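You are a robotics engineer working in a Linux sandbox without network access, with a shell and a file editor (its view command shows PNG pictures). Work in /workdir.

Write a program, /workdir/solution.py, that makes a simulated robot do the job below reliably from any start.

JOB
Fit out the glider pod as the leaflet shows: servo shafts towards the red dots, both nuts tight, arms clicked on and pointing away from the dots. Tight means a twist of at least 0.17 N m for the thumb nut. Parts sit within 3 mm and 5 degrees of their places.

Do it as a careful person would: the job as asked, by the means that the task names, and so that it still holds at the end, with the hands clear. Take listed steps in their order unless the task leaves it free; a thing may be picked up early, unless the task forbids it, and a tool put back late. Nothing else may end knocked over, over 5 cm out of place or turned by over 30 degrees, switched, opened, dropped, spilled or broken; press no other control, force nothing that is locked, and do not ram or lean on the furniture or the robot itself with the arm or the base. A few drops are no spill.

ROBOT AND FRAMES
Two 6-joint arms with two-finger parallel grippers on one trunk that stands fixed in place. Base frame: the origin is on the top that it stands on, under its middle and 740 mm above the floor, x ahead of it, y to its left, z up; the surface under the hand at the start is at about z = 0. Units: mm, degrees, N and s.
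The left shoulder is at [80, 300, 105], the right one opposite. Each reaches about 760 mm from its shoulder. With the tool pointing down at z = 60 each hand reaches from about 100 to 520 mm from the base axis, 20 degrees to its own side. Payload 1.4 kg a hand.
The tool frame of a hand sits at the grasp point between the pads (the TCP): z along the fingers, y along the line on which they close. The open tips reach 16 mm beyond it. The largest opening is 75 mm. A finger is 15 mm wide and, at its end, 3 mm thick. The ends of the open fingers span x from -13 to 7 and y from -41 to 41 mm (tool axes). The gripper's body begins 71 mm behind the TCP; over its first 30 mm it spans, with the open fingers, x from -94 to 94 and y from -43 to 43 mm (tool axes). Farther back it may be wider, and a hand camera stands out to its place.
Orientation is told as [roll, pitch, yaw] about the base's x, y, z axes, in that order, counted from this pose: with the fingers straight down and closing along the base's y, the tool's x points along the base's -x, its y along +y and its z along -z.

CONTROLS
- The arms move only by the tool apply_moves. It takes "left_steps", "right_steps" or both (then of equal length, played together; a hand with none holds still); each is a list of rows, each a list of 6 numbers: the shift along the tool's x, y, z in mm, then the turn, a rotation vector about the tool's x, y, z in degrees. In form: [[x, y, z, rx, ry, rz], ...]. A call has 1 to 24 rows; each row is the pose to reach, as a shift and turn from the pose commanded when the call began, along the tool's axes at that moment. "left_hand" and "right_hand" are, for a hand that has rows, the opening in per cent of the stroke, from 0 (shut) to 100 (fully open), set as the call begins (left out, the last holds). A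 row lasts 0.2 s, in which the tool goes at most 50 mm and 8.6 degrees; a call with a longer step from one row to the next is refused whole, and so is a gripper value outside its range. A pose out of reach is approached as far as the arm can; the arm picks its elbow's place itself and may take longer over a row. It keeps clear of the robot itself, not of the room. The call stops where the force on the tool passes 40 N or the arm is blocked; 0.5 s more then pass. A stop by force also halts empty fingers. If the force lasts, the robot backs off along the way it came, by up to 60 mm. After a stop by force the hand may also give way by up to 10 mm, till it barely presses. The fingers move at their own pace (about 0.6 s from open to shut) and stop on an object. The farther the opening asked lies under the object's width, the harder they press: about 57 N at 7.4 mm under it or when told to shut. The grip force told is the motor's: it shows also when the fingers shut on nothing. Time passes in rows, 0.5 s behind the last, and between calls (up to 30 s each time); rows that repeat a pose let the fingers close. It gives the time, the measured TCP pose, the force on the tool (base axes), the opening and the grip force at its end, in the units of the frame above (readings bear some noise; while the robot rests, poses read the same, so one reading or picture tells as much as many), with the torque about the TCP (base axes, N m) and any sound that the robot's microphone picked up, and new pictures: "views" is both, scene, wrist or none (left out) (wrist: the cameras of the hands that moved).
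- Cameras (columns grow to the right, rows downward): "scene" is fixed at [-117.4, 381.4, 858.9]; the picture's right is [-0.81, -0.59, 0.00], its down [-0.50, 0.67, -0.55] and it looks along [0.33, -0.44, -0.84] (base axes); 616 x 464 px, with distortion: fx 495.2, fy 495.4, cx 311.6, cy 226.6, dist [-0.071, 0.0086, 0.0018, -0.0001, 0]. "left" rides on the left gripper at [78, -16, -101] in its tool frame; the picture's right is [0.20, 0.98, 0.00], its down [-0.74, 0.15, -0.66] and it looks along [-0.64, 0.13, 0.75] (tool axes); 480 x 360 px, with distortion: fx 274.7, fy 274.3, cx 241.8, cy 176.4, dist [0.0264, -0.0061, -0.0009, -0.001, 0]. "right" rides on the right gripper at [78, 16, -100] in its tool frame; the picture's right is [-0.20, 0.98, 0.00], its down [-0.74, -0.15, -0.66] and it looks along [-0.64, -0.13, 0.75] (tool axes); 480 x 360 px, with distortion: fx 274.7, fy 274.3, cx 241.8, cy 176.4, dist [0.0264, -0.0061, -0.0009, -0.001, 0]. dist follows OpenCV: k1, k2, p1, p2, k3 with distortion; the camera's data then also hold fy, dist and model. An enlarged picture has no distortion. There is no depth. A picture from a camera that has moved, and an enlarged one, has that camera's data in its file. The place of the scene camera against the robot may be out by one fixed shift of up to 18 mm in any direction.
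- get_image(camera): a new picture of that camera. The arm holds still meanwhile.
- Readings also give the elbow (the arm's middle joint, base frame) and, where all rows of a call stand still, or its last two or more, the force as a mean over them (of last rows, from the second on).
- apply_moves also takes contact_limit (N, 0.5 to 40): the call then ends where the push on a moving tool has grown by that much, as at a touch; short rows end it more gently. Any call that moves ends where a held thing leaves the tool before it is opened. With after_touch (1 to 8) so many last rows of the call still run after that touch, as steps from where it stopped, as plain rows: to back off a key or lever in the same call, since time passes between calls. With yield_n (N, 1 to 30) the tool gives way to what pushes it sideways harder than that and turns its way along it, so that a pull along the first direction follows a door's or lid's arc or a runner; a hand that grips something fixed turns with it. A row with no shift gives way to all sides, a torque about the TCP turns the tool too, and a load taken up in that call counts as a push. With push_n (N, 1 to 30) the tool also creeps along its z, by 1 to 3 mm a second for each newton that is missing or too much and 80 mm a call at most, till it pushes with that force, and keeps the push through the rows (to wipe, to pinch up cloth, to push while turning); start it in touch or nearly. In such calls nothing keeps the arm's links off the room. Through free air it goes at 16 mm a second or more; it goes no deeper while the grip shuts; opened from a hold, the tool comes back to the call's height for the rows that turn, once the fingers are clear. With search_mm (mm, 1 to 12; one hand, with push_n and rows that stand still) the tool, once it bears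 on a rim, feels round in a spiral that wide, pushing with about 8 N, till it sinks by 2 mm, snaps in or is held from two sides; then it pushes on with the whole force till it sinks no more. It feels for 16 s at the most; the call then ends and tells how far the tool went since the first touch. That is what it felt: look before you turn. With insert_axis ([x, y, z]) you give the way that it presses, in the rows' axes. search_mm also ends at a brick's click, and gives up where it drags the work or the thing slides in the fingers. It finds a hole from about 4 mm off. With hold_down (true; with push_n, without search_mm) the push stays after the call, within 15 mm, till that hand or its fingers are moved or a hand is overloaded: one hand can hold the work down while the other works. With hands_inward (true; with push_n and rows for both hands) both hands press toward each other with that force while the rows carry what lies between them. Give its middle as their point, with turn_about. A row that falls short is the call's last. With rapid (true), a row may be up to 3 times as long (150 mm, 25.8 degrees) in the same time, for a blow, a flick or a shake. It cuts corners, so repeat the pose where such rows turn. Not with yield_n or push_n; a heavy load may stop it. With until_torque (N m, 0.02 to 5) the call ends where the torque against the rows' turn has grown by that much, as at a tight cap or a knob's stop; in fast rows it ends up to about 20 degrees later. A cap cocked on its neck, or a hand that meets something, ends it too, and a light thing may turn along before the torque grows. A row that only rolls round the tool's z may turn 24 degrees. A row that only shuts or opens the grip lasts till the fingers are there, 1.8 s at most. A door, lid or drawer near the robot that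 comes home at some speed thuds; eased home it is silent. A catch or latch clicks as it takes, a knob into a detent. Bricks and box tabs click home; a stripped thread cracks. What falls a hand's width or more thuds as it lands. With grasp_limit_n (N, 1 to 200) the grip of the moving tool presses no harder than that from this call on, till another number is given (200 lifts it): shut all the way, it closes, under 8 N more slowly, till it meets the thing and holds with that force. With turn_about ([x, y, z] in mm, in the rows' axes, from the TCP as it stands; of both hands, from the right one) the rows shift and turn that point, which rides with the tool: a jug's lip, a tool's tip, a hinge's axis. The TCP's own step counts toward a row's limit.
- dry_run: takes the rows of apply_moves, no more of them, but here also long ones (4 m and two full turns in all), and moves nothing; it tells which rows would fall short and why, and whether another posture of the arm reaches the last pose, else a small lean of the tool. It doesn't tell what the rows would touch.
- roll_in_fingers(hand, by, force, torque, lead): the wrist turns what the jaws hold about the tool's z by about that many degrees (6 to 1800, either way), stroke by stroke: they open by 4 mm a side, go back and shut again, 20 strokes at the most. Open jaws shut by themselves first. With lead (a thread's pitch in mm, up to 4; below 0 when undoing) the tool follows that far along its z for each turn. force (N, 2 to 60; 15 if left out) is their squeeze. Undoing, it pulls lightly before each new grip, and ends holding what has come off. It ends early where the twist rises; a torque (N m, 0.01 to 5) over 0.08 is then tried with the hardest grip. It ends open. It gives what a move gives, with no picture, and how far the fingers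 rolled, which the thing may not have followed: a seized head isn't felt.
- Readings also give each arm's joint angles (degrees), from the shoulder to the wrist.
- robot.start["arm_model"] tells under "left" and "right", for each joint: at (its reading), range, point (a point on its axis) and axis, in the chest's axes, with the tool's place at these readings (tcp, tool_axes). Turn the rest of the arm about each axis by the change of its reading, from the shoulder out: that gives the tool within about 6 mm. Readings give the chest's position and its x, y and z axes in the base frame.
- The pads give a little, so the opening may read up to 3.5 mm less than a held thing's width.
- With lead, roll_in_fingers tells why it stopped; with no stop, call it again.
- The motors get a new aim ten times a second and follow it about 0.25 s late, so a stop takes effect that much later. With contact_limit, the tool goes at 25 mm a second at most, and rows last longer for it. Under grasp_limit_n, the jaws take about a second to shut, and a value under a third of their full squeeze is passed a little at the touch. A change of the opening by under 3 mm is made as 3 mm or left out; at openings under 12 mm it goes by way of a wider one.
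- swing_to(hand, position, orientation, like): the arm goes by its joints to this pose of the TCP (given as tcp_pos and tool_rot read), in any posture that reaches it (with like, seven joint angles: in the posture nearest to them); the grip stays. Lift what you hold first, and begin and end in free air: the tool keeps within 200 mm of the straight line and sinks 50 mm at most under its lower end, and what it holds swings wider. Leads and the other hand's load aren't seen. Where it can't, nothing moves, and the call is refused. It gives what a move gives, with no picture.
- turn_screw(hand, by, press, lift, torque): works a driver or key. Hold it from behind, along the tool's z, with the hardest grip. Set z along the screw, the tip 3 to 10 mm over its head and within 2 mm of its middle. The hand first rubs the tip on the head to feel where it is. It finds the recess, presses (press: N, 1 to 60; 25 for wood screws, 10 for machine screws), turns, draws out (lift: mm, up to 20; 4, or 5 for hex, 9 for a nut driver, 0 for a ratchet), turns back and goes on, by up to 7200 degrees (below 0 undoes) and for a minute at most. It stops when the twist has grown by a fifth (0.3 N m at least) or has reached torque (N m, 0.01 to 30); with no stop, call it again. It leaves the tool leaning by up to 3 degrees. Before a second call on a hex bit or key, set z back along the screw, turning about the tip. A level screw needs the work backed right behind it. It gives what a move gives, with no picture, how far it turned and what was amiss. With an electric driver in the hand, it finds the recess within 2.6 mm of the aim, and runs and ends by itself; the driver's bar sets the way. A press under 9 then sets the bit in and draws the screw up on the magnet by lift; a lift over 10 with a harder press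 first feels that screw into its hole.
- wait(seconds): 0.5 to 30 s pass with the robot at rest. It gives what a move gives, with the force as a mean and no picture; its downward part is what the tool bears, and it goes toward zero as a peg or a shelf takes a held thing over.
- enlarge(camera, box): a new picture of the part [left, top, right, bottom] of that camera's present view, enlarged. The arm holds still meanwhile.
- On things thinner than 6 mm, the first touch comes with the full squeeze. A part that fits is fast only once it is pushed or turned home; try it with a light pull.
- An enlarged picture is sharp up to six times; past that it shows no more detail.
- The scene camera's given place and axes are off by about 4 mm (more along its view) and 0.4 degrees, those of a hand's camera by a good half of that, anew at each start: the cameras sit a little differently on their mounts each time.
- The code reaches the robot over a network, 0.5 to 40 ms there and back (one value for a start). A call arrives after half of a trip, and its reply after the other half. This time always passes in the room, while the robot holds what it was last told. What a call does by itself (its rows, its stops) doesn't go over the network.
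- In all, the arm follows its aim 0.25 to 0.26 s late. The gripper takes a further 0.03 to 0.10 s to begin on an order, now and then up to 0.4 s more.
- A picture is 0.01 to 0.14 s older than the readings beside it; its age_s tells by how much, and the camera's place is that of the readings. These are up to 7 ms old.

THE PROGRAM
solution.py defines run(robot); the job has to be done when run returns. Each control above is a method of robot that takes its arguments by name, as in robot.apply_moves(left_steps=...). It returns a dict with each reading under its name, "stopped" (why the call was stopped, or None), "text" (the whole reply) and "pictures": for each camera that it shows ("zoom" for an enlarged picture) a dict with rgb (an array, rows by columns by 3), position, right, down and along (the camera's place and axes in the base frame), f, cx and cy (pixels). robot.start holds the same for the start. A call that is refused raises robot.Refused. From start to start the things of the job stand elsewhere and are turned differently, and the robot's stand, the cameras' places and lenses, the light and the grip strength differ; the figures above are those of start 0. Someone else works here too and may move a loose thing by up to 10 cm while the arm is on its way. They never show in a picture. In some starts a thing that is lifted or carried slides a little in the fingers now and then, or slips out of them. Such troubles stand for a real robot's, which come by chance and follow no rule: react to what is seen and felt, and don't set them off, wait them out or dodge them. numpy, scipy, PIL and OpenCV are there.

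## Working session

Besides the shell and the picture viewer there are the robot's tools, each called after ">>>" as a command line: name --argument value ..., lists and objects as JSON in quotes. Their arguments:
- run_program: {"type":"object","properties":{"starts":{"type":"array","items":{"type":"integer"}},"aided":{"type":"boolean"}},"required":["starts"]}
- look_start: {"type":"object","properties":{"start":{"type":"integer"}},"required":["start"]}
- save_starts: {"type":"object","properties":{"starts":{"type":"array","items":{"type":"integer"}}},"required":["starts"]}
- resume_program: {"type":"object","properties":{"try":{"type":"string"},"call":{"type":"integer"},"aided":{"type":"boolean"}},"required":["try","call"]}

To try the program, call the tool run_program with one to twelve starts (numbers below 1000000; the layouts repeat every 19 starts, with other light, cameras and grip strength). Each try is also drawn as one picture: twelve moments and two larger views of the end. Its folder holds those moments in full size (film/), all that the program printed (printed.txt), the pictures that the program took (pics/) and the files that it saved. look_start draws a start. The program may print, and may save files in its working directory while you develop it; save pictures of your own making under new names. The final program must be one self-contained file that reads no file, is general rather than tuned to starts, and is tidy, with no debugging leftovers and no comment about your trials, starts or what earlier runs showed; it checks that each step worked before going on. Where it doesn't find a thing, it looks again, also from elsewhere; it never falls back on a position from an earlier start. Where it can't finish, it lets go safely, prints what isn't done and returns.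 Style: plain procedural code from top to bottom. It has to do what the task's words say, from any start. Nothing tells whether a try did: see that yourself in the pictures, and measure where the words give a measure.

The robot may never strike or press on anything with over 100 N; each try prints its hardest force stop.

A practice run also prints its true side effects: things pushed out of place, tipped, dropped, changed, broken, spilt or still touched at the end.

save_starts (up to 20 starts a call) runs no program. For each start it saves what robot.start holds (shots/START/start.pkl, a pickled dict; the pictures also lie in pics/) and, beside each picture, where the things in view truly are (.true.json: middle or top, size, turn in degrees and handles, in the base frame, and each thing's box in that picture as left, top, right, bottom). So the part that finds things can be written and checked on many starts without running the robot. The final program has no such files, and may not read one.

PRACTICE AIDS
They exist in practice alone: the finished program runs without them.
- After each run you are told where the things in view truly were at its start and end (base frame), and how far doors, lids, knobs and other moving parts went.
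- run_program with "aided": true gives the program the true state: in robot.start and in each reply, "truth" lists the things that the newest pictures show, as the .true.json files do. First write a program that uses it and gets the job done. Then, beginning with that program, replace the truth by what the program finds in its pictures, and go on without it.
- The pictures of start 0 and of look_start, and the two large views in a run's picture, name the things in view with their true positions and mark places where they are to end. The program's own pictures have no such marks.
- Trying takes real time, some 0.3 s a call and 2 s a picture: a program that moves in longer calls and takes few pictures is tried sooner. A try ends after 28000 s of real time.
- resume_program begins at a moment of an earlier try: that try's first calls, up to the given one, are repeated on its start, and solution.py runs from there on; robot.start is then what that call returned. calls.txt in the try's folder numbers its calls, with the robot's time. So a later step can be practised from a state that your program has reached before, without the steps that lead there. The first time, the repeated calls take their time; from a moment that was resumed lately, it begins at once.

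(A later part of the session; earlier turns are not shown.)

>>> run_program --starts '[261,269,270,271,272,273,274,275,276,277,278,279]'

```text
start 261: the program ran to its end; ended at 1223 s after 1080 calls; force stops 0; side effects: none; picture: runs/052_start261/film.png
truly, at the start (base frame, mm): standard servo middle [294.0, 269.0, 23.0], turned -69.0 degrees; standard servo middle [349.0, -248.0, 23.0], turned 105.0 degrees; clamp frame middle [314.0, -85.0, 18.0], turned -90.0 degrees; receiver battery middle [405.0, 218.0, 15.0], turned 173.0 degrees; servo arm middle [182.0, -243.0, 21.0], turned -90.0 degrees; servo arm middle [234.0, -243.0, 21.0], turned -90.0 degrees; servo arm middle [286.0, -243.0, 21.0], turned -90.0 degrees; thumb nut middle [227.0, -306.0, 15.0], turned 144.0 degrees; top spar middle [294.0, 343.0, 15.0], turned 0.0 degrees; top spar middle [294.0, 374.0, 15.0], turned 0.0 degrees; trailing edge strip middle [294.0, 405.0, 18.0], turned 0.0 degrees; leading edge strip middle [294.0, 436.0, 20.0], turned 0.0 degrees; slotted spar middle [294.0, 467.0, 19.0], turned 0.0 degrees; slotted spar middle [294.0, 498.0, 19.0], turned 0.0 degrees; glider leaflet middle [538.0, -63.0, 133.0], turned -90.0 degrees; locating rod middle [401.0, 625.0, 23.0], turned -90.0 degrees
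truly, at the end (base frame, mm): standard servo middle [185.0, -45.0, 53.0], turned -90.0 degrees; standard servo middle [185.0, 45.0, 53.0], turned -90.0 degrees; standard servo middle [185.0, 0.0, 53.0], turned -90.0 degrees; clamp frame middle [185.0, 1.0, 60.0], turned -90.0 degrees; receiver battery middle [186.0, 153.0, 57.0], turned 90.0 degrees; servo arm middle [184.0, 1.0, 76.0], turned -92.0 degrees; servo arm middle [185.0, -44.0, 76.0], turned -91.0 degrees; servo arm middle [184.0, 46.0, 76.0], turned -91.0 degrees; thumb nut middle [185.0, 90.0, 69.0], turned -127.0 degrees; thumb nut middle [185.0, -90.0, 69.0], turned 54.0 degrees; top spar middle [294.0, 374.0, 15.0], turned 0.0 degrees; trailing edge strip middle [294.0, 405.0, 18.0], turned 0.0 degrees; top spar middle [294.0, 343.0, 15.0], turned 0.0 degrees; leading edge strip middle [294.0, 436.0, 20.0], turned 0.0 degrees; slotted spar middle [294.0, 467.0, 19.0], turned 0.0 degrees; slotted spar middle [294.0, 498.0, 19.0], turned 0.0 degrees
The pod is fitted out.

start 269: the program ran to its end; ended at 1180 s after 1008 calls; force stops 0; side effects: none; picture: runs/052_start269/film.png
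truly, at the start (base frame, mm): standard servo middle [152.0, 159.0, 23.0], turned -113.0 degrees; standard servo middle [307.0, 97.0, 23.0], turned 35.0 degrees; standard servo middle [401.0, -82.0, 23.0], turned 45.0 degrees; clamp frame middle [314.0, -185.0, 18.0], turned -90.0 degrees; receiver battery middle [289.0, -37.0, 15.0], turned 66.0 degrees; servo arm middle [182.0, -343.0, 21.0], turned -90.0 degrees; servo arm middle [234.0, -343.0, 21.0], turned -90.0 degrees; servo arm middle [286.0, -343.0, 21.0], turned -90.0 degrees; thumb nut middle [241.0, -278.0, 7.0], turned -135.0 degrees; thumb nut middle [380.0, -350.0, 7.0], turned -139.0 degrees; trailing edge strip middle [294.0, 305.0, 18.0], turned 0.0 degrees; top spar middle [294.0, 274.0, 15.0], turned 0.0 degrees; leading edge strip middle [294.0, 336.0, 20.0], turned 0.0 degrees; top spar middle [294.0, 243.0, 15.0], turned 0.0 degrees; slotted spar middle [294.0, 367.0, 19.0], turned 0.0 degrees; slotted spar middle [294.0, 398.0, 19.0], turned 0.0 degrees
truly, at the end (base frame, mm): standard servo middle [185.0, -55.0, 53.0], turned -90.0 degrees; standard servo middle [185.0, -145.0, 53.0], turned -90.0 degrees; standard servo middle [185.0, -100.0, 53.0], turned -90.0 degrees; clamp frame middle [185.0, -99.0, 60.0], turned 90.0 degrees; receiver battery middle [185.0, 51.0, 57.0], turned 90.0 degrees; servo arm middle [184.0, -54.0, 76.0], turned -91.0 degrees; servo arm middle [185.0, -100.0, 76.0], turned -89.0 degrees; servo arm middle [185.0, -145.0, 76.0], turned -90.0 degrees; thumb nut middle [185.0, -10.0, 69.0], turned -41.0 degrees; thumb nut middle [185.0, -190.0, 69.0], turned -97.0 degrees; slotted spar middle [294.0, 367.0, 19.0], turned 0.0 degrees; slotted spar middle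 [294.0, 398.0, 19.0], turned 0.0 degrees; leading edge strip middle [294.0, 336.0, 20.0], turned 0.0 degrees; trailing edge strip middle [294.0, 305.0, 18.0], turned 0.0 degrees; top spar middle [294.0, 274.0, 15.0], turned 0.0 degrees; top spar middle [294.0, 243.0, 15.0], turned 0.0 degrees
The pod is fitted out.

start 270: the program ran to its end; ended at 1263 s after 1074 calls; force stops 0; side effects: none; picture: runs/052_start270/film.png
truly, at the start (base frame, mm): standard servo middle [403.0, -26.0, 23.0], turned 162.0 degrees; standard servo middle [346.0, 158.0, 23.0], turned -53.0 degrees; standard servo middle [477.0, 23.0, 23.0], turned -149.0 degrees; clamp frame middle [414.0, -185.0, 18.0], turned -90.0 degrees; receiver battery middle [487.0, 98.0, 15.0], turned 79.0 degrees; servo arm middle [282.0, -343.0, 21.0], turned -90.0 degrees; servo arm middle [334.0, -343.0, 21.0], turned -90.0 degrees; servo arm middle [386.0, -343.0, 21.0], turned -90.0 degrees; thumb nut middle [466.0, -384.0, 7.0], turned 119.0 degrees; thumb nut middle [221.0, -276.0, 7.0], turned 153.0 degrees; trailing edge strip middle [394.0, 305.0, 18.0], turned 0.0 degrees; top spar middle [394.0, 274.0, 15.0], turned 0.0 degrees; leading edge strip middle [394.0, 336.0, 20.0], turned 0.0 degrees; top spar middle [394.0, 243.0, 15.0], turned 0.0 degrees; slotted spar middle [394.0, 367.0, 19.0], turned 0.0 degrees; slotted spar middle [394.0, 398.0, 19.0], turned 0.0 degrees
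truly, at the end (base frame, mm): standard servo middle [285.0, -100.0, 53.0], turned -90.0 degrees; standard servo middle [285.0, -145.0, 53.0], turned -90.0 degrees; standard servo middle [285.0, -55.0, 53.0], turned -90.0 degrees; clamp frame middle [285.0, -99.0, 60.0], turned 90.0 degrees; receiver battery middle [285.0, 52.0, 57.0], turned -90.0 degrees; servo arm middle [285.0, -54.0, 76.0], turned -91.0 degrees; servo arm middle [285.0, -100.0, 76.0], turned -90.0 degrees; servo arm middle [284.0, -145.0, 76.0], turned -90.0 degrees; thumb nut middle [285.0, -190.0, 69.0], turned 126.0 degrees; thumb nut middle [285.0, -10.0, 69.0], turned 72.0 degrees; slotted spar middle [394.0, 367.0, 19.0], turned 0.0 degrees; leading edge strip middle [394.0, 336.0, 20.0], turned 0.0 degrees; trailing edge strip middle [394.0, 305.0, 18.0], turned 0.0 degrees; top spar middle [394.0, 274.0, 15.0], turned 0.0 degrees
The pod is fitted out.

start 271: the program ran to its end; ended at 1294 s after 1070 calls; force stops 0; side effects: none; picture: runs/052_start271/film.png
truly, at the start (base frame, mm): standard servo middle [408.0, 261.0, 23.0], turned 137.0 degrees; standard servo middle [264.0, 288.0, 23.0], turned 23.0 degrees; clamp frame middle [314.0, -85.0, 18.0], turned -90.0 degrees; receiver battery middle [300.0, 97.0, 15.0], turned -119.0 degrees; servo arm middle [182.0, -243.0, 21.0], turned -90.0 degrees; servo arm middle [234.0, -243.0, 21.0], turned -90.0 degrees; servo arm middle [286.0, -243.0, 21.0], turned -90.0 degrees; thumb nut middle [275.0, -360.0, 7.0], turned 73.0 degrees; thumb nut middle [411.0, -44.0, 7.0], turned -101.0 degrees; top spar middle [294.0, 343.0, 15.0], turned 0.0 degrees; top spar middle [294.0, 374.0, 15.0], turned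 0.0 degrees; trailing edge strip middle [294.0, 405.0, 18.0], turned 0.0 degrees; leading edge strip middle [294.0, 436.0, 20.0], turned 0.0 degrees; slotted spar middle [294.0, 467.0, 19.0], turned 0.0 degrees; slotted spar middle [294.0, 498.0, 19.0], turned 0.0 degrees; glider leaflet middle [544.0, -6.0, 133.0], turned -88.0 degrees
truly, at the end (base frame, mm): standard servo middle [185.0, 0.0, 53.0], turned -90.0 degrees; standard servo middle [185.0, -45.0, 53.0], turned -90.0 degrees; standard servo middle [185.0, 45.0, 53.0], turned -90.0 degrees; clamp frame middle [185.0, 0.0, 60.0], turned -90.0 degrees; receiver battery middle [186.0, 153.0, 57.0], turned -90.0 degrees; servo arm middle [184.0, -45.0, 76.0], turned -89.0 degrees; servo arm middle [184.0, 0.0, 76.0], turned -90.0 degrees; servo arm middle [185.0, 45.0, 76.0], turned -89.0 degrees; thumb nut middle [185.0, -90.0, 69.0], turned -19.0 degrees; thumb nut middle [185.0, 90.0, 69.0], turned -63.0 degrees; top spar middle [294.0, 374.0, 15.0], turned 0.0 degrees; trailing edge strip middle [294.0, 405.0, 18.0], turned 0.0 degrees; top spar middle [294.0, 343.0, 15.0], turned 0.0 degrees; leading edge strip middle [294.0, 436.0, 20.0], turned 0.0 degrees; slotted spar middle [294.0, 467.0, 19.0], turned 0.0 degrees; slotted spar middle [294.0, 498.0, 19.0], turned 0.0 degrees
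The pod is fitted out.

start 272: the program ran to its end; ended at 1267 s after 1100 calls; force stops 0; side effects: none; picture: runs/052_start272/film.png
truly, at the start (base frame, mm): standard servo middle [451.0, 36.0, 23.0], turned -123.0 degrees; standard servo middle [308.0, 164.0, 23.0], turned 163.0 degrees; standard servo middle [507.0, 335.0, 23.0], turned 77.0 degrees; clamp frame middle [364.0, -35.0, 18.0], turned -90.0 degrees; receiver battery middle [417.0, 265.0, 15.0], turned 14.0 degrees; servo arm middle [232.0, -193.0, 21.0], turned -90.0 degrees; servo arm middle [284.0, -193.0, 21.0], turned -90.0 degrees; servo arm middle [336.0, -193.0, 21.0], turned -90.0 degrees; thumb nut middle [356.0, 103.0, 7.0], turned -13.0 degrees; thumb nut middle [52.0, -100.0, 7.0], turned 97.0 degrees; top spar middle [344.0, 393.0, 15.0], turned 0.0 degrees; top spar middle [344.0, 424.0, 15.0], turned 0.0 degrees; trailing edge strip middle [344.0, 455.0, 18.0], turned 0.0 degrees; leading edge strip middle [344.0, 486.0, 20.0], turned 0.0 degrees; slotted spar middle [344.0, 517.0, 19.0], turned 0.0 degrees; slotted spar middle [344.0, 548.0, 19.0], turned 0.0 degrees
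truly, at the end (base frame, mm): standard servo middle [235.0, 5.0, 53.0], turned -90.0 degrees; standard servo middle [235.0, 50.0, 53.0], turned -90.0 degrees; standard servo middle [235.0, 95.0, 53.0], turned -90.0 degrees; clamp frame middle [235.0, 49.0, 60.0], turned -90.0 degrees; receiver battery middle [236.0, 202.0, 57.0], turned -90.0 degrees; servo arm middle [235.0, 50.0, 76.0], turned -89.0 degrees; servo arm middle [235.0, 95.0, 76.0], turned -90.0 degrees; servo arm middle [235.0, 5.0, 76.0], turned -89.0 degrees; thumb nut middle [235.0, -40.0, 69.0], turned -64.0 degrees; thumb nut middle [235.0, 140.0, 69.0], turned 15.0 degrees; top spar middle [344.0, 393.0, 15.0], turned 0.0 degrees; top spar middle [344.0, 424.0, 15.0], turned 0.0 degrees; trailing edge strip middle [344.0, 455.0, 18.0], turned 0.0 degrees; leading edge strip middle [344.0, 486.0, 20.0], turned 0.0 degrees; slotted spar middle [344.0, 517.0, 19.0], turned 0.0 degrees; slotted spar middle [344.0, 548.0, 19.0], turned 0.0 degrees
The pod is fitted out.

start 273: the program ran to its end; ended at 1288 s after 1064 calls; force stops 0; side effects: none; picture: runs/052_start273/film.png
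truly, at the start (base frame, mm): standard servo middle [303.0, 262.0, 23.0], turned -162.0 degrees; standard servo middle [482.0, 133.0, 23.0], turned -111.0 degrees; standard servo middle [389.0, 95.0, 23.0], turned -35.0 degrees; clamp frame middle [414.0, -85.0, 18.0], turned -90.0 degrees; receiver battery middle [496.0, -5.0, 15.0], turned -110.0 degrees; servo arm middle [282.0, -243.0, 21.0], turned -90.0 degrees; servo arm middle [334.0, -243.0, 21.0], turned -90.0 degrees; servo arm middle [386.0, -243.0, 21.0], turned -90.0 degrees; thumb nut middle [496.0, -155.0, 7.0], turned -139.0 degrees; thumb nut middle [357.0, -166.0, 7.0], turned -6.0 degrees; top spar middle [394.0, 343.0, 15.0], turned 0.0 degrees; top spar middle [394.0, 374.0, 15.0], turned 0.0 degrees; trailing edge strip middle [394.0, 405.0, 18.0], turned 0.0 degrees; leading edge strip middle [394.0, 436.0, 20.0], turned 0.0 degrees; slotted spar middle [394.0, 467.0, 19.0], turned 0.0 degrees; slotted spar middle [394.0, 498.0, 19.0], turned 0.0 degrees
truly, at the end (base frame, mm): standard servo middle [285.0, 45.0, 53.0], turned -90.0 degrees; standard servo middle [285.0, -45.0, 53.0], turned -90.0 degrees; standard servo middle [285.0, 0.0, 53.0], turned -90.0 degrees; clamp frame middle [285.0, 1.0, 60.0], turned -90.0 degrees; receiver battery middle [285.0, 153.0, 57.0], turned -90.0 degrees; servo arm middle [285.0, 45.0, 76.0], turned -90.0 degrees; servo arm middle [284.0, 0.0, 76.0], turned -89.0 degrees; servo arm middle [284.0, -45.0, 76.0], turned -90.0 degrees; thumb nut middle [285.0, 90.0, 69.0], turned 96.0 degrees; thumb nut middle [285.0, -90.0, 69.0], turned 40.0 degrees; top spar middle [394.0, 374.0, 15.0], turned 0.0 degrees; trailing edge strip middle [394.0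, 405.0, 18.0], turned 0.0 degrees; top spar middle [394.0, 343.0, 15.0], turned 0.0 degrees; leading edge strip middle [394.0, 436.0, 20.0], turned 0.0 degrees; slotted spar middle [394.0, 467.0, 19.0], turned 0.0 degrees; slotted spar middle [394.0, 498.0, 19.0], turned 0.0 degrees
The pod is fitted out.

start 274: the program ran to its end; ended at 1139 s after 1010 calls; force stops 0; side effects: none; picture: runs/052_start274/film.png
truly, at the start (base frame, mm): standard servo middle [490.0, -164.0, 23.0], turned -151.0 degrees; standard servo middle [367.0, 82.0, 23.0], turned 112.0 degrees; standard servo middle [461.0, 178.0, 23.0], turned -161.0 degrees; clamp frame middle [414.0, -185.0, 18.0], turned -90.0 degrees; receiver battery middle [482.0, -291.0, 15.0], turned -88.0 degrees; servo arm middle [282.0, -343.0, 21.0], turned -90.0 degrees; servo arm middle [334.0, -343.0, 21.0], turned -90.0 degrees; servo arm middle [386.0, -343.0, 21.0], turned -90.0 degrees; thumb nut middle [104.0, -134.0, 7.0], turned 0.0 degrees; trailing edge strip middle [394.0, 305.0, 18.0], turned 0.0 degrees; top spar middle [394.0, 274.0, 15.0], turned 0.0 degrees; leading edge strip middle [394.0, 336.0, 20.0], turned 0.0 degrees; top spar middle [394.0, 243.0, 15.0], turned 0.0 degrees; slotted spar middle [394.0, 367.0, 19.0], turned 0.0 degrees; slotted spar middle [394.0, 398.0, 19.0], turned 0.0 degrees; wing joiner rod middle [467.0, 525.0, 24.0], turned -90.0 degrees
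truly, at the end (base frame, mm): standard servo middle [285.0, -55.0, 53.0], turned -90.0 degrees; standard servo middle [285.0, -145.0, 53.0], turned -90.0 degrees; standard servo middle [285.0, -100.0, 53.0], turned -90.0 degrees; clamp frame middle [286.0, -100.0, 60.0], turned -90.0 degrees; receiver battery middle [286.0, 52.0, 57.0], turned -90.0 degrees; servo arm middle [285.0, -55.0, 76.0], turned -89.0 degrees; servo arm middle [285.0, -100.0, 76.0], turned -90.0 degrees; servo arm middle [285.0, -145.0, 76.0], turned -90.0 degrees; thumb nut middle [285.0, -190.0, 69.0], turned -47.0 degrees; thumb nut middle [285.0, -10.0, 69.0], turned 169.0 degrees; leading edge strip middle [394.0, 336.0, 20.0], turned 0.0 degrees; trailing edge strip middle [394.0, 305.0, 18.0], turned 0.0 degrees; top spar middle [394.0, 274.0, 15.0], turned 0.0 degrees; top spar middle [394.0, 243.0, 15.0], turned 0.0 degrees
The pod is fitted out.

start 275: the program ran to its end; ended at 1204 s after 869 calls; force stops 0; side effects: none; picture: runs/052_start275/film.png
truly, at the start (base frame, mm): standard servo middle [529.0, 341.0, 23.0], turned -118.0 degrees; standard servo middle [430.0, 380.0, 23.0], turned 89.0 degrees; standard servo middle [406.0, 174.0, 23.0], turned -73.0 degrees; clamp frame middle [414.0, 15.0, 18.0], turned -90.0 degrees; receiver battery middle [493.0, 171.0, 15.0], turned 129.0 degrees; servo arm middle [282.0, -143.0, 21.0], turned -90.0 degrees; servo arm middle [334.0, -143.0, 21.0], turned -90.0 degrees; servo arm middle [386.0, -143.0, 21.0], turned -90.0 degrees; thumb nut middle [352.0, -281.0, 7.0], turned 131.0 degrees; thumb nut middle [488.0, -92.0, 7.0], turned 81.0 degrees; top spar middle [394.0, 443.0, 15.0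], turned 0.0 degrees; top spar middle [394.0, 474.0, 15.0], turned 0.0 degrees; trailing edge strip middle [394.0, 505.0, 18.0], turned 0.0 degrees; leading edge strip middle [394.0, 536.0, 20.0], turned 0.0 degrees; slotted spar middle [394.0, 567.0, 19.0], turned 0.0 degrees; slotted spar middle [394.0, 598.0, 19.0], turned 0.0 degrees
truly, at the end (base frame, mm): standard servo middle [285.0, 100.0, 53.0], turned -90.0 degrees; standard servo middle [285.0, 145.0, 53.0], turned -90.0 degrees; standard servo middle [285.0, 55.0, 53.0], turned -90.0 degrees; clamp frame middle [285.0, 99.0, 60.0], turned -90.0 degrees; receiver battery middle [284.0, 251.0, 57.0], turned 90.0 degrees; servo arm middle [285.0, 145.0, 76.0], turned -90.0 degrees; servo arm middle [285.0, 100.0, 76.0], turned -88.0 degrees; servo arm middle [285.0, 55.0, 76.0], turned -89.0 degrees; thumb nut middle [285.0, 10.0, 69.0], turned 21.0 degrees; thumb nut middle [285.0, 190.0, 69.0], turned -163.0 degrees; top spar middle [394.0, 443.0, 15.0], turned 0.0 degrees; top spar middle [394.0, 474.0, 15.0], turned 0.0 degrees; trailing edge strip middle [394.0, 505.0, 18.0], turned 0.0 degrees; leading edge strip middle [394.0, 536.0, 20.0], turned 0.0 degrees; slotted spar middle [394.0, 567.0, 19.0], turned 0.0 degrees; slotted spar middle [394.0, 598.0, 19.0], turned 0.0 degrees
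The pod is fitted out.

start 276: the program ran to its end; ended at 1271 s after 1128 calls; force stops 0; side effects: none; picture: runs/052_start276/film.png
truly, at the start (base frame, mm): standard servo middle [350.0, 331.0, 23.0], turned -117.0 degrees; standard servo middle [397.0, 216.0, 23.0], turned 125.0 degrees; standard servo middle [546.0, 315.0, 23.0], turned -169.0 degrees; clamp frame middle [414.0, -35.0, 18.0], turned -90.0 degrees; receiver battery middle [267.0, 314.0, 15.0], turned -20.0 degrees; servo arm middle [282.0, -193.0, 21.0], turned -90.0 degrees; servo arm middle [334.0, -193.0, 21.0], turned -90.0 degrees; servo arm middle [386.0, -193.0, 21.0], turned -90.0 degrees; thumb nut middle [475.0, -190.0, 7.0], turned -93.0 degrees; top spar middle [394.0, 393.0, 15.0], turned 0.0 degrees; top spar middle [394.0, 424.0, 15.0], turned 0.0 degrees; trailing edge strip middle [394.0, 455.0, 18.0], turned 0.0 degrees; leading edge strip middle [394.0, 486.0, 20.0], turned 0.0 degrees; slotted spar middle [394.0, 517.0, 19.0], turned 0.0 degrees; slotted spar middle [394.0, 548.0, 19.0], turned 0.0 degrees; glider leaflet middle [626.0, 37.0, 133.0], turned -89.0 degrees
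truly, at the end (base frame, mm): standard servo middle [285.0, 5.0, 53.0], turned -90.0 degrees; standard servo middle [285.0, 95.0, 53.0], turned -90.0 degrees; standard servo middle [285.0, 50.0, 53.0], turned -90.0 degrees; clamp frame middle [285.0, 49.0, 60.0], turned -90.0 degrees; receiver battery middle [285.0, 201.0, 57.0], turned -90.0 degrees; servo arm middle [285.0, 95.0, 76.0], turned -89.0 degrees; servo arm middle [285.0, 50.0, 76.0], turned -89.0 degrees; servo arm middle [285.0, 5.0, 76.0], turned -90.0 degrees; thumb nut middle [285.0, -40.0, 69.0], turned 98.0 degrees; thumb nut middle [285.0, 140.0, 69.0], turned 120.0 degrees; top spar middle [394.0, 393.0, 15.0], turned 0.0 degrees; top spar middle [394.0, 424.0, 15.0], turned 0.0 degrees; trailing edge strip middle [394.0, 455.0, 18.0], turned 0.0 degrees; leading edge strip middle [394.0, 486.0, 20.0], turned 0.0 degrees; slotted spar middle [394.0, 517.0, 19.0], turned 0.0 degrees; slotted spar middle [394.0, 548.0, 19.0], turned 0.0 degrees
The pod is fitted out.

start 277: the program ran to its end; ended at 1471 s after 1126 calls; force stops 0; side effects: none; picture: runs/052_start277/film.png
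truly, at the start (base frame, mm): standard servo middle [355.0, 378.0, 23.0], turned -128.0 degrees; standard servo middle [438.0, 341.0, 23.0], turned -5.0 degrees; standard servo middle [472.0, 127.0, 23.0], turned 4.0 degrees; clamp frame middle [414.0, 15.0, 18.0], turned -90.0 degrees; receiver battery middle [391.0, 184.0, 15.0], turned -105.0 degrees; servo arm middle [282.0, -143.0, 21.0], turned -90.0 degrees; servo arm middle [334.0, -143.0, 21.0], turned -90.0 degrees; servo arm middle [386.0, -143.0, 21.0], turned -90.0 degrees; thumb nut middle [335.0, -179.0, 15.0], turned -165.0 degrees; thumb nut middle [353.0, -8.0, 7.0], turned -139.0 degrees; top spar middle [394.0, 443.0, 15.0], turned 0.0 degrees; top spar middle [394.0, 474.0, 15.0], turned 0.0 degrees; trailing edge strip middle [394.0, 505.0, 18.0], turned 0.0 degrees; leading edge strip middle [394.0, 536.0, 20.0], turned 0.0 degrees; slotted spar middle [394.0, 567.0, 19.0], turned 0.0 degrees; glider leaflet middle [654.0, 115.0, 133.0], turned -90.0 degrees
truly, at the end (base frame, mm): standard servo middle [285.0, 100.0, 53.0], turned -90.0 degrees; standard servo middle [285.0, 145.0, 53.0], turned -90.0 degrees; standard servo middle [285.0, 55.0, 53.0], turned -90.0 degrees; clamp frame middle [285.0, 101.0, 60.0], turned -90.0 degrees; receiver battery middle [285.0, 252.0, 57.0], turned 90.0 degrees; servo arm middle [285.0, 145.0, 76.0], turned -91.0 degrees; servo arm middle [285.0, 55.0, 76.0], turned -89.0 degrees; servo arm middle [285.0, 100.0, 76.0], turned -90.0 degrees; thumb nut middle [285.0, 10.0, 69.0], turned -81.0 degrees; thumb nut middle [285.0, 190.0, 69.0], turned 154.0 degrees; top spar middle [394.0, 443.0, 15.0], turned 0.0 degrees; top spar middle [394.0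, 474.0, 15.0], turned 0.0 degrees; trailing edge strip middle [394.0, 505.0, 18.0], turned 0.0 degrees; leading edge strip middle [394.0, 536.0, 20.0], turned 0.0 degrees; slotted spar middle [394.0, 567.0, 19.0], turned 0.0 degrees; slotted spar middle [394.0, 598.0, 19.0], turned 0.0 degrees
The pod is fitted out.

start 278: the program ran to its end; ended at 1585 s after 1345 calls; force stops 0; side effects: none; picture: runs/052_start278/film.png
truly, at the start (base frame, mm): standard servo middle [440.0, 201.0, 23.0], turned -95.0 degrees; standard servo middle [474.0, 320.0, 23.0], turned -139.0 degrees; standard servo middle [101.0, 48.0, 23.0], turned -68.0 degrees; clamp frame middle [414.0, 15.0, 18.0], turned -90.0 degrees; receiver battery middle [492.0, -66.0, 15.0], turned 27.0 degrees; servo arm middle [282.0, -143.0, 21.0], turned -90.0 degrees; servo arm middle [334.0, -143.0, 21.0], turned -90.0 degrees; servo arm middle [386.0, -143.0, 21.0], turned -90.0 degrees; thumb nut middle [149.0, -111.0, 7.0], turned -177.0 degrees; thumb nut middle [498.0, -146.0, 7.0], turned -54.0 degrees; top spar middle [394.0, 443.0, 15.0], turned 0.0 degrees; top spar middle [394.0, 474.0, 15.0], turned 0.0 degrees; trailing edge strip middle [394.0, 505.0, 18.0], turned 0.0 degrees; leading edge strip middle [394.0, 536.0, 20.0], turned 0.0 degrees; slotted spar middle [394.0, 567.0, 19.0], turned 0.0 degrees; slotted spar middle [394.0, 598.0, 19.0], turned 0.0 degrees
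truly, at the end (base frame, mm): standard servo middle [285.0, 55.0, 53.0], turned -90.0 degrees; standard servo middle [285.0, 100.0, 53.0], turned -90.0 degrees; standard servo middle [285.0, 145.0, 53.0], turned -90.0 degrees; clamp frame middle [286.0, 99.0, 60.0], turned -90.0 degrees; receiver battery middle [286.0, 252.0, 57.0], turned 90.0 degrees; servo arm middle [285.0, 100.0, 76.0], turned -90.0 degrees; servo arm middle [285.0, 145.0, 76.0], turned -89.0 degrees; servo arm middle [285.0, 55.0, 76.0], turned -89.0 degrees; thumb nut middle [285.0, 10.0, 69.0], turned -152.0 degrees; thumb nut middle [285.0, 190.0, 69.0], turned -5.0 degrees; top spar middle [394.0, 443.0, 15.0], turned 0.0 degrees; top spar middle [394.0, 474.0, 15.0], turned 0.0 degrees; trailing edge strip middle [394.0, 505.0, 18.0], turned 0.0 degrees; leading edge strip middle [394.0, 536.0, 20.0], turned 0.0 degrees; slotted spar middle [394.0, 567.0, 19.0], turned 0.0 degrees; slotted spar middle [394.0, 598.0, 19.0], turned 0.0 degrees
The pod is fitted out.

start 279: the program ran to its end; ended at 1254 s after 1057 calls; force stops 0; side effects: none; picture: runs/052_start279/film.png
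truly, at the start (base frame, mm): standard servo middle [323.0, 294.0, 23.0], turned 1.0 degrees; standard servo middle [389.0, 197.0, 23.0], turned -15.0 degrees; clamp frame middle [414.0, -35.0, 18.0], turned -90.0 degrees; receiver battery middle [452.0, 181.0, 15.0], turned 108.0 degrees; servo arm middle [282.0, -193.0, 21.0], turned -90.0 degrees; servo arm middle [334.0, -193.0, 21.0], turned -90.0 degrees; servo arm middle [386.0, -193.0, 21.0], turned -90.0 degrees; thumb nut middle [411.0, -247.0, 15.0], turned 14.0 degrees; thumb nut middle [336.0, -123.0, 7.0], turned 151.0 degrees; top spar middle [394.0, 393.0, 15.0], turned 0.0 degrees; top spar middle [394.0, 424.0, 15.0], turned 0.0 degrees; trailing edge strip middle [394.0, 455.0, 18.0], turned 0.0 degrees; leading edge strip middle [394.0, 486.0, 20.0], turned 0.0 degrees; slotted spar middle [394.0, 517.0, 19.0], turned 0.0 degrees; slotted spar middle [394.0, 548.0, 19.0], turned 0.0 degrees; glider leaflet middle [638.0, 34.0, 133.0], turned -89.0 degrees
truly, at the end (base frame, mm): standard servo middle [285.0, 95.0, 53.0], turned -90.0 degrees; standard servo middle [285.0, 50.0, 53.0], turned -90.0 degrees; standard servo middle [285.0, 5.0, 53.0], turned -90.0 degrees; clamp frame middle [285.0, 50.0, 60.0], turned -90.0 degrees; receiver battery middle [285.0, 202.0, 57.0], turned -91.0 degrees; servo arm middle [285.0, 95.0, 76.0], turned -89.0 degrees; servo arm middle [285.0, 50.0, 76.0], turned -89.0 degrees; servo arm middle [285.0, 5.0, 76.0], turned -89.0 degrees; thumb nut middle [285.0, 140.0, 69.0], turned 65.0 degrees; thumb nut middle [285.0, -40.0, 69.0], turned -164.0 degrees; top spar middle [394.0, 393.0, 15.0], turned 0.0 degrees; top spar middle [394.0, 424.0, 15.0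], turned 0.0 degrees; trailing edge strip middle [394.0, 455.0, 18.0], turned 0.0 degrees; leading edge strip middle [394.0, 486.0, 20.0], turned 0.0 degrees; slotted spar middle [394.0, 517.0, 19.0], turned 0.0 degrees; slotted spar middle [394.0, 548.0, 19.0], turned 0.0 degrees
The pod is fitted out.
```

```bash
cd /workdir && OMP_NUM_THREADS=1 python tmp/sm.py 052 | cut -c1-520; python - <<'E'
import re
L=[l.split() for l in open('runs/051_start261/calls.txt')]
print(len(L), L[-1])
# compress: print sequence with long durations
t0=0;s=''
for l in L:
    t=float(l[1]);k={'apply_moves':'m','wait':'w','get_image':'','enlarge':'','dry_run':'d'}.get(l[3],l[3])
    if int(l[0])%50==0: s+='\n[%s @%d]'%(l[0],t)
    if k=='m': s+=' %.1f'%(t-t0)
    elif k: s+=' '+k
    t0=t
print(s)
E
```

```text
261 The pod is fitted out. ::  |s#141L  |s#186R  |s#232L  |f#276R  |n#408R  |n#562R relay  |n#654L g g g  |a#832R  |a#893R  |a#952R  |b#1011L/12
269 The pod is fitted out. ::  |s#140R/12  |s#203R  |s#257R/12  |f#307R  |n#409R  |n#599R g  |a#770R  |a#834R  |a#885R/-12  |b#945R
270 The pod is fitted out. ::  |s#119L/-12  |s#169L  |s#215L/24  |f#258R  |n#343R PICK!  |n#447R  |n#648R g  |a#813R  |a#876R  |a#940R  |b#997L g
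271 The pod is fitted out. ::  |s#142L  |s#201L  |s#278L  |f#314R  |n#434R  |n#566R relay g  |n#597L g  |a#766R  |a#823R  |a#889R  |b#946L STOP(#959 the held thing left the tool; the commanded pose) PICK!  |b#992L
272 The pod is fitted out. ::  |s#120L/12 g  |s#176L/12 re  |s#246L relay  |s#275L  |f#325L  |n#368L  |n#577L PICK!  |n#640L g  |a#809R  |a#880R  |a#950R/24 re  |b#1023L
273 The pod is fitted out. ::  |s#127L/12 g  |s#179L  |s#230L/24  |f#279R g  |n#338R  |n#485R relay PICK!  |n#532R relay  |n#645L g g  |a#809R  |a#865R  |a#928R  |b#983R/24 g g
274 The pod is fitted out. ::  |s#120L/-12  |s#174L/12 g g  |s#218R  |f#260R g  |n#399R  |n#616R g  |a#785R  |a#832R  |a#886R  |b#934R
275 The pod is fitted out. ::  |s#119L  |s#159L/12  |s#209L relay  |s#238L  |f#285L  |n#327R  |n#461R/34 relay  |n#487L g  |a#649R/12  |a#701R/12  |a#755L/12  |b#801L/12
276 The pod is fitted out. ::  |s#120L  |s#161L/24  |s#212L relay  |s#267R/12  |f#318R g  |n#442R  |n#582R relay  |n#697L g  |a#870R  |a#931R/12  |a#991R/24  |b#1061L
277 The pod is fitted out. ::  |s#119L g g  |s#165L  |s#215L  |f#256L  |n#305R  |n#439L g  |a#598R/12  |a#661R/24 CLICK!  |a#773R/24 re CLICK!  |a#918R/24  |a#976L/12 PICK!  |a#997L/24 g  |b#1058L
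278 The pod is fitted out. ::  |s#133L  |s#184L  |s#236L/-24 relay  |s#293L  |f#329L  |n#494L g  |n#645R/-12 relay  |n#675L g g  |a#831R/12  |a#893L/12  |a#953L/24 g PICK!  |a#988L/24 g LINE! ENTER!  |a#1062L g g re  |b#1137L/24 PICK!  |b#1177L/24 PICK!  |b#1214L/24 PICK!  |b#1252R/34 relay PICK!  |b#1274L g
279 The pod is fitted out. ::  |s#122L  |s#163L/24  |s#212L relay  |s#261L  |f#311R g  |n#355R  |n#502R relay  |n#628L g  |a#789R  |a#850R  |a#913R/12  |b#977L/-24
986 ['986', '1192.4', 's', 'apply_moves']
 1.6 w 3.7 w 2.3 w 2.4 2.6 w 3.7 w 2.4 w 1.7 w 3.8 w 5.3 w 5.0 w 1.9 w 5.3 2.0 w 3.3 w 2.3 w
[50 @63] 2.6 w 3.8 w 2.3 w 1.7 w 3.7 w 5.4 w 4.9 w 2.0 w 5.3 6.7 w 2.2 w 4.0 w 2.9 w 2.1 w 2.7 w 4.0 w 5.9 0.9 3.9
[100 @146] w 2.6 w 4.3 w 3.0 w 2.6 w 2.6 w 3.8 w 5.8 1.3 11.3 d d d 1.3 d d 1.3 d 1.4 d d d 1.4 d 1.3 d d d d 2.7 w 1.5 w
[150 @204] 1.2 1.0 1.3 1.5 w d 5.3 3.1 0.8 w 0.8 w 0.8 w 0.9 w 0.7 w 0.7 w 3.4 0.9 0.9 1.7 w 4.7 2.9 w 1.4 w
[200 @248] 1.2 1.0 0.9 1.5 w d 5.3 2.3 1.0 w 0.8 w 0.8 w 3.6 0.9 0.7 0.9 1.0 1.7 w 5.6 4.5 4.0 w 1.5 w 1.3 0.9 0.9 1.6 w d 5.3
[250 @306] 0.8 w 0.8 w 0.8 w 0.8 w 0.8 w 0.8 w 3.2 0.9 0.9 1.8 w 3.4 5.9 0.9 w 1.9 w 1.0 1.1 1.5 1.1 w d 3.6
[300 @349] 1.9 w 2.0 w 0.8 w 0.9 w 2.6 1.1 1.0 0.9 1.3 w 1.3 0.9 d d d d d d d d d d d d d d d d d d d d d d d d
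[350 @368] d d d d d d d d d d d d d d d d d d d d d d d d d d d d d d d d d d d d d 5.5 0.9 1.4 d d d d d d d d d d
[400 @377] d d d d 3.0 w 1.8 w 1.0 0.9 0.9 1.3 w d 5.5 2.1 0.7 w 0.8 w 0.8 w 1.9 0.9 0.8 0.9 3.4 1.3 0.9 5.2 0.7 0.9 6.4 1.3 0.9 5.2 0.7 1.3
[450 @442] 6.3 1.4 0.9 5.1 0.7 1.0 6.7 1.3 0.9 5.2 0.7 0.9 5.6 1.3 0.9 5.2 0.7 0.9 6.4 1.3 0.9 5.1 0.7 1.0 6.7 1.3 1.0 5.1 0.7 0.9 7.2 1.3 0.9 5.2 0.7 0.9 6.8 1.3 0.9 5.2 0.7 0.9 6.3 1.4 0.9 5.2 0.7 0.9 5.5 1.4
[500 @567] 0.9 5.1 0.7 0.9 6.0 1.3 0.9 5.2 0.7 0.9 6.8 1.3 0.9 5.1 0.8 0.9 5.9 1.3 1.0 5.1 0.7 1.0 1.4 1.3 1.3 1.3 1.4 1.3 1.3 1.3 1.3 1.3 1.3 1.6 0.9 1.5 w 5.6 0.9 d 1.7 d d d d d d d
[550 @648] d d d d d d d d d d d d 2.8 w 1.9 w 0.9 1.1 1.5 1.3 w d 5.3 0.7 w 1.3 1.5 0.9 1.5 w 6.2 5.9 1.3 w 2.0 w
[600 @694] 1.2 0.9 1.1 1.4 w d 3.2 0.7 w 0.8 w 0.8 w 1.9 0.9 0.7 0.9 3.4 1.3 0.7 5.1 0.8 0.9 7.5 1.4 0.9 5.2 0.8 0.9 6.7 1.3 1.0 5.1 0.7 0.9 6.0 1.3 0.9 5.2 0.7 0.9 7.2
[650 @779] 1.3 0.7 5.2 0.7 0.9 6.3 1.4 0.9 5.2 0.7 0.9 7.2 1.3 0.9 5.2 0.7 0.9 7.3 1.3 0.7 5.1 0.8 0.9 6.7 1.4 0.9 5.1 0.7 0.9 5.8 1.3 0.9 5.2 0.7 0.9 5.6 1.3 0.7 5.1 0.8 0.9 5.1 1.3 1.0 5.2 0.7 1.0 7.9 1.3 0.9
[700 @909] 5.2 0.7 0.9 7.6 1.3 0.9 5.2 0.7 0.9 1.2 1.3 1.4 1.3 1.3 1.3 1.3 1.3 1.3 1.4 1.3 0.9 1.5 w 3.1 5.2 0.7 w 1.2 0.9 0.9 0.9 1.3 1.4 1.3 1.3 1.3 0.9 1.5 w 0.8 0.9 d d d
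[750 @971] d d d d d 3.1 w 1.9 w 1.0 1.0 0.9 1.1 w d 3.9 0.7 w 0.8 w 0.8 w 0.8 w 0.8 w 0.8 w 1.4 1.0 2.1 2.1
[800 @1005] 0.9 1.5 0.9 0.9 1.0 1.3 1.3 0.9 w 1.2 d d d d 3.2 w 1.9 w 1.1 0.9 0.9 1.1 w d 5.3 1.8 0.7 w 0.8 w 0.9 w 1.8 1.0 0.7 0.9
[850 @1047] 2.1 2.1 0.9 1.6 0.9 0.9 0.9 1.8 1.3 0.9 w 3.5 w 1.8 w 1.1 0.9 0.9 1.1 w d 5.4 1.7 0.7 w 0.8 w 0.8 w 0.8 w 1.4 0.9 2.1
[900 @1093] 2.1 0.9 1.6 0.9 0.9 0.9 0.9 1.0 1.7 1.3 1.0 w 5.0 3.3 w 1.8 w 1.0 0.9 1.5 1.3 w d 4.5 0.8 w 0.8 w 0.8 w 0.8 w 2.5 0.9
[950 @1139] 0.9 0.9 0.9 1.5 w 5.4 0.7 6.4 0.9 w 2.9 w 4.7 4.7 w 4.3 4.2 w 1.9 w 1.9 w 4.6
```

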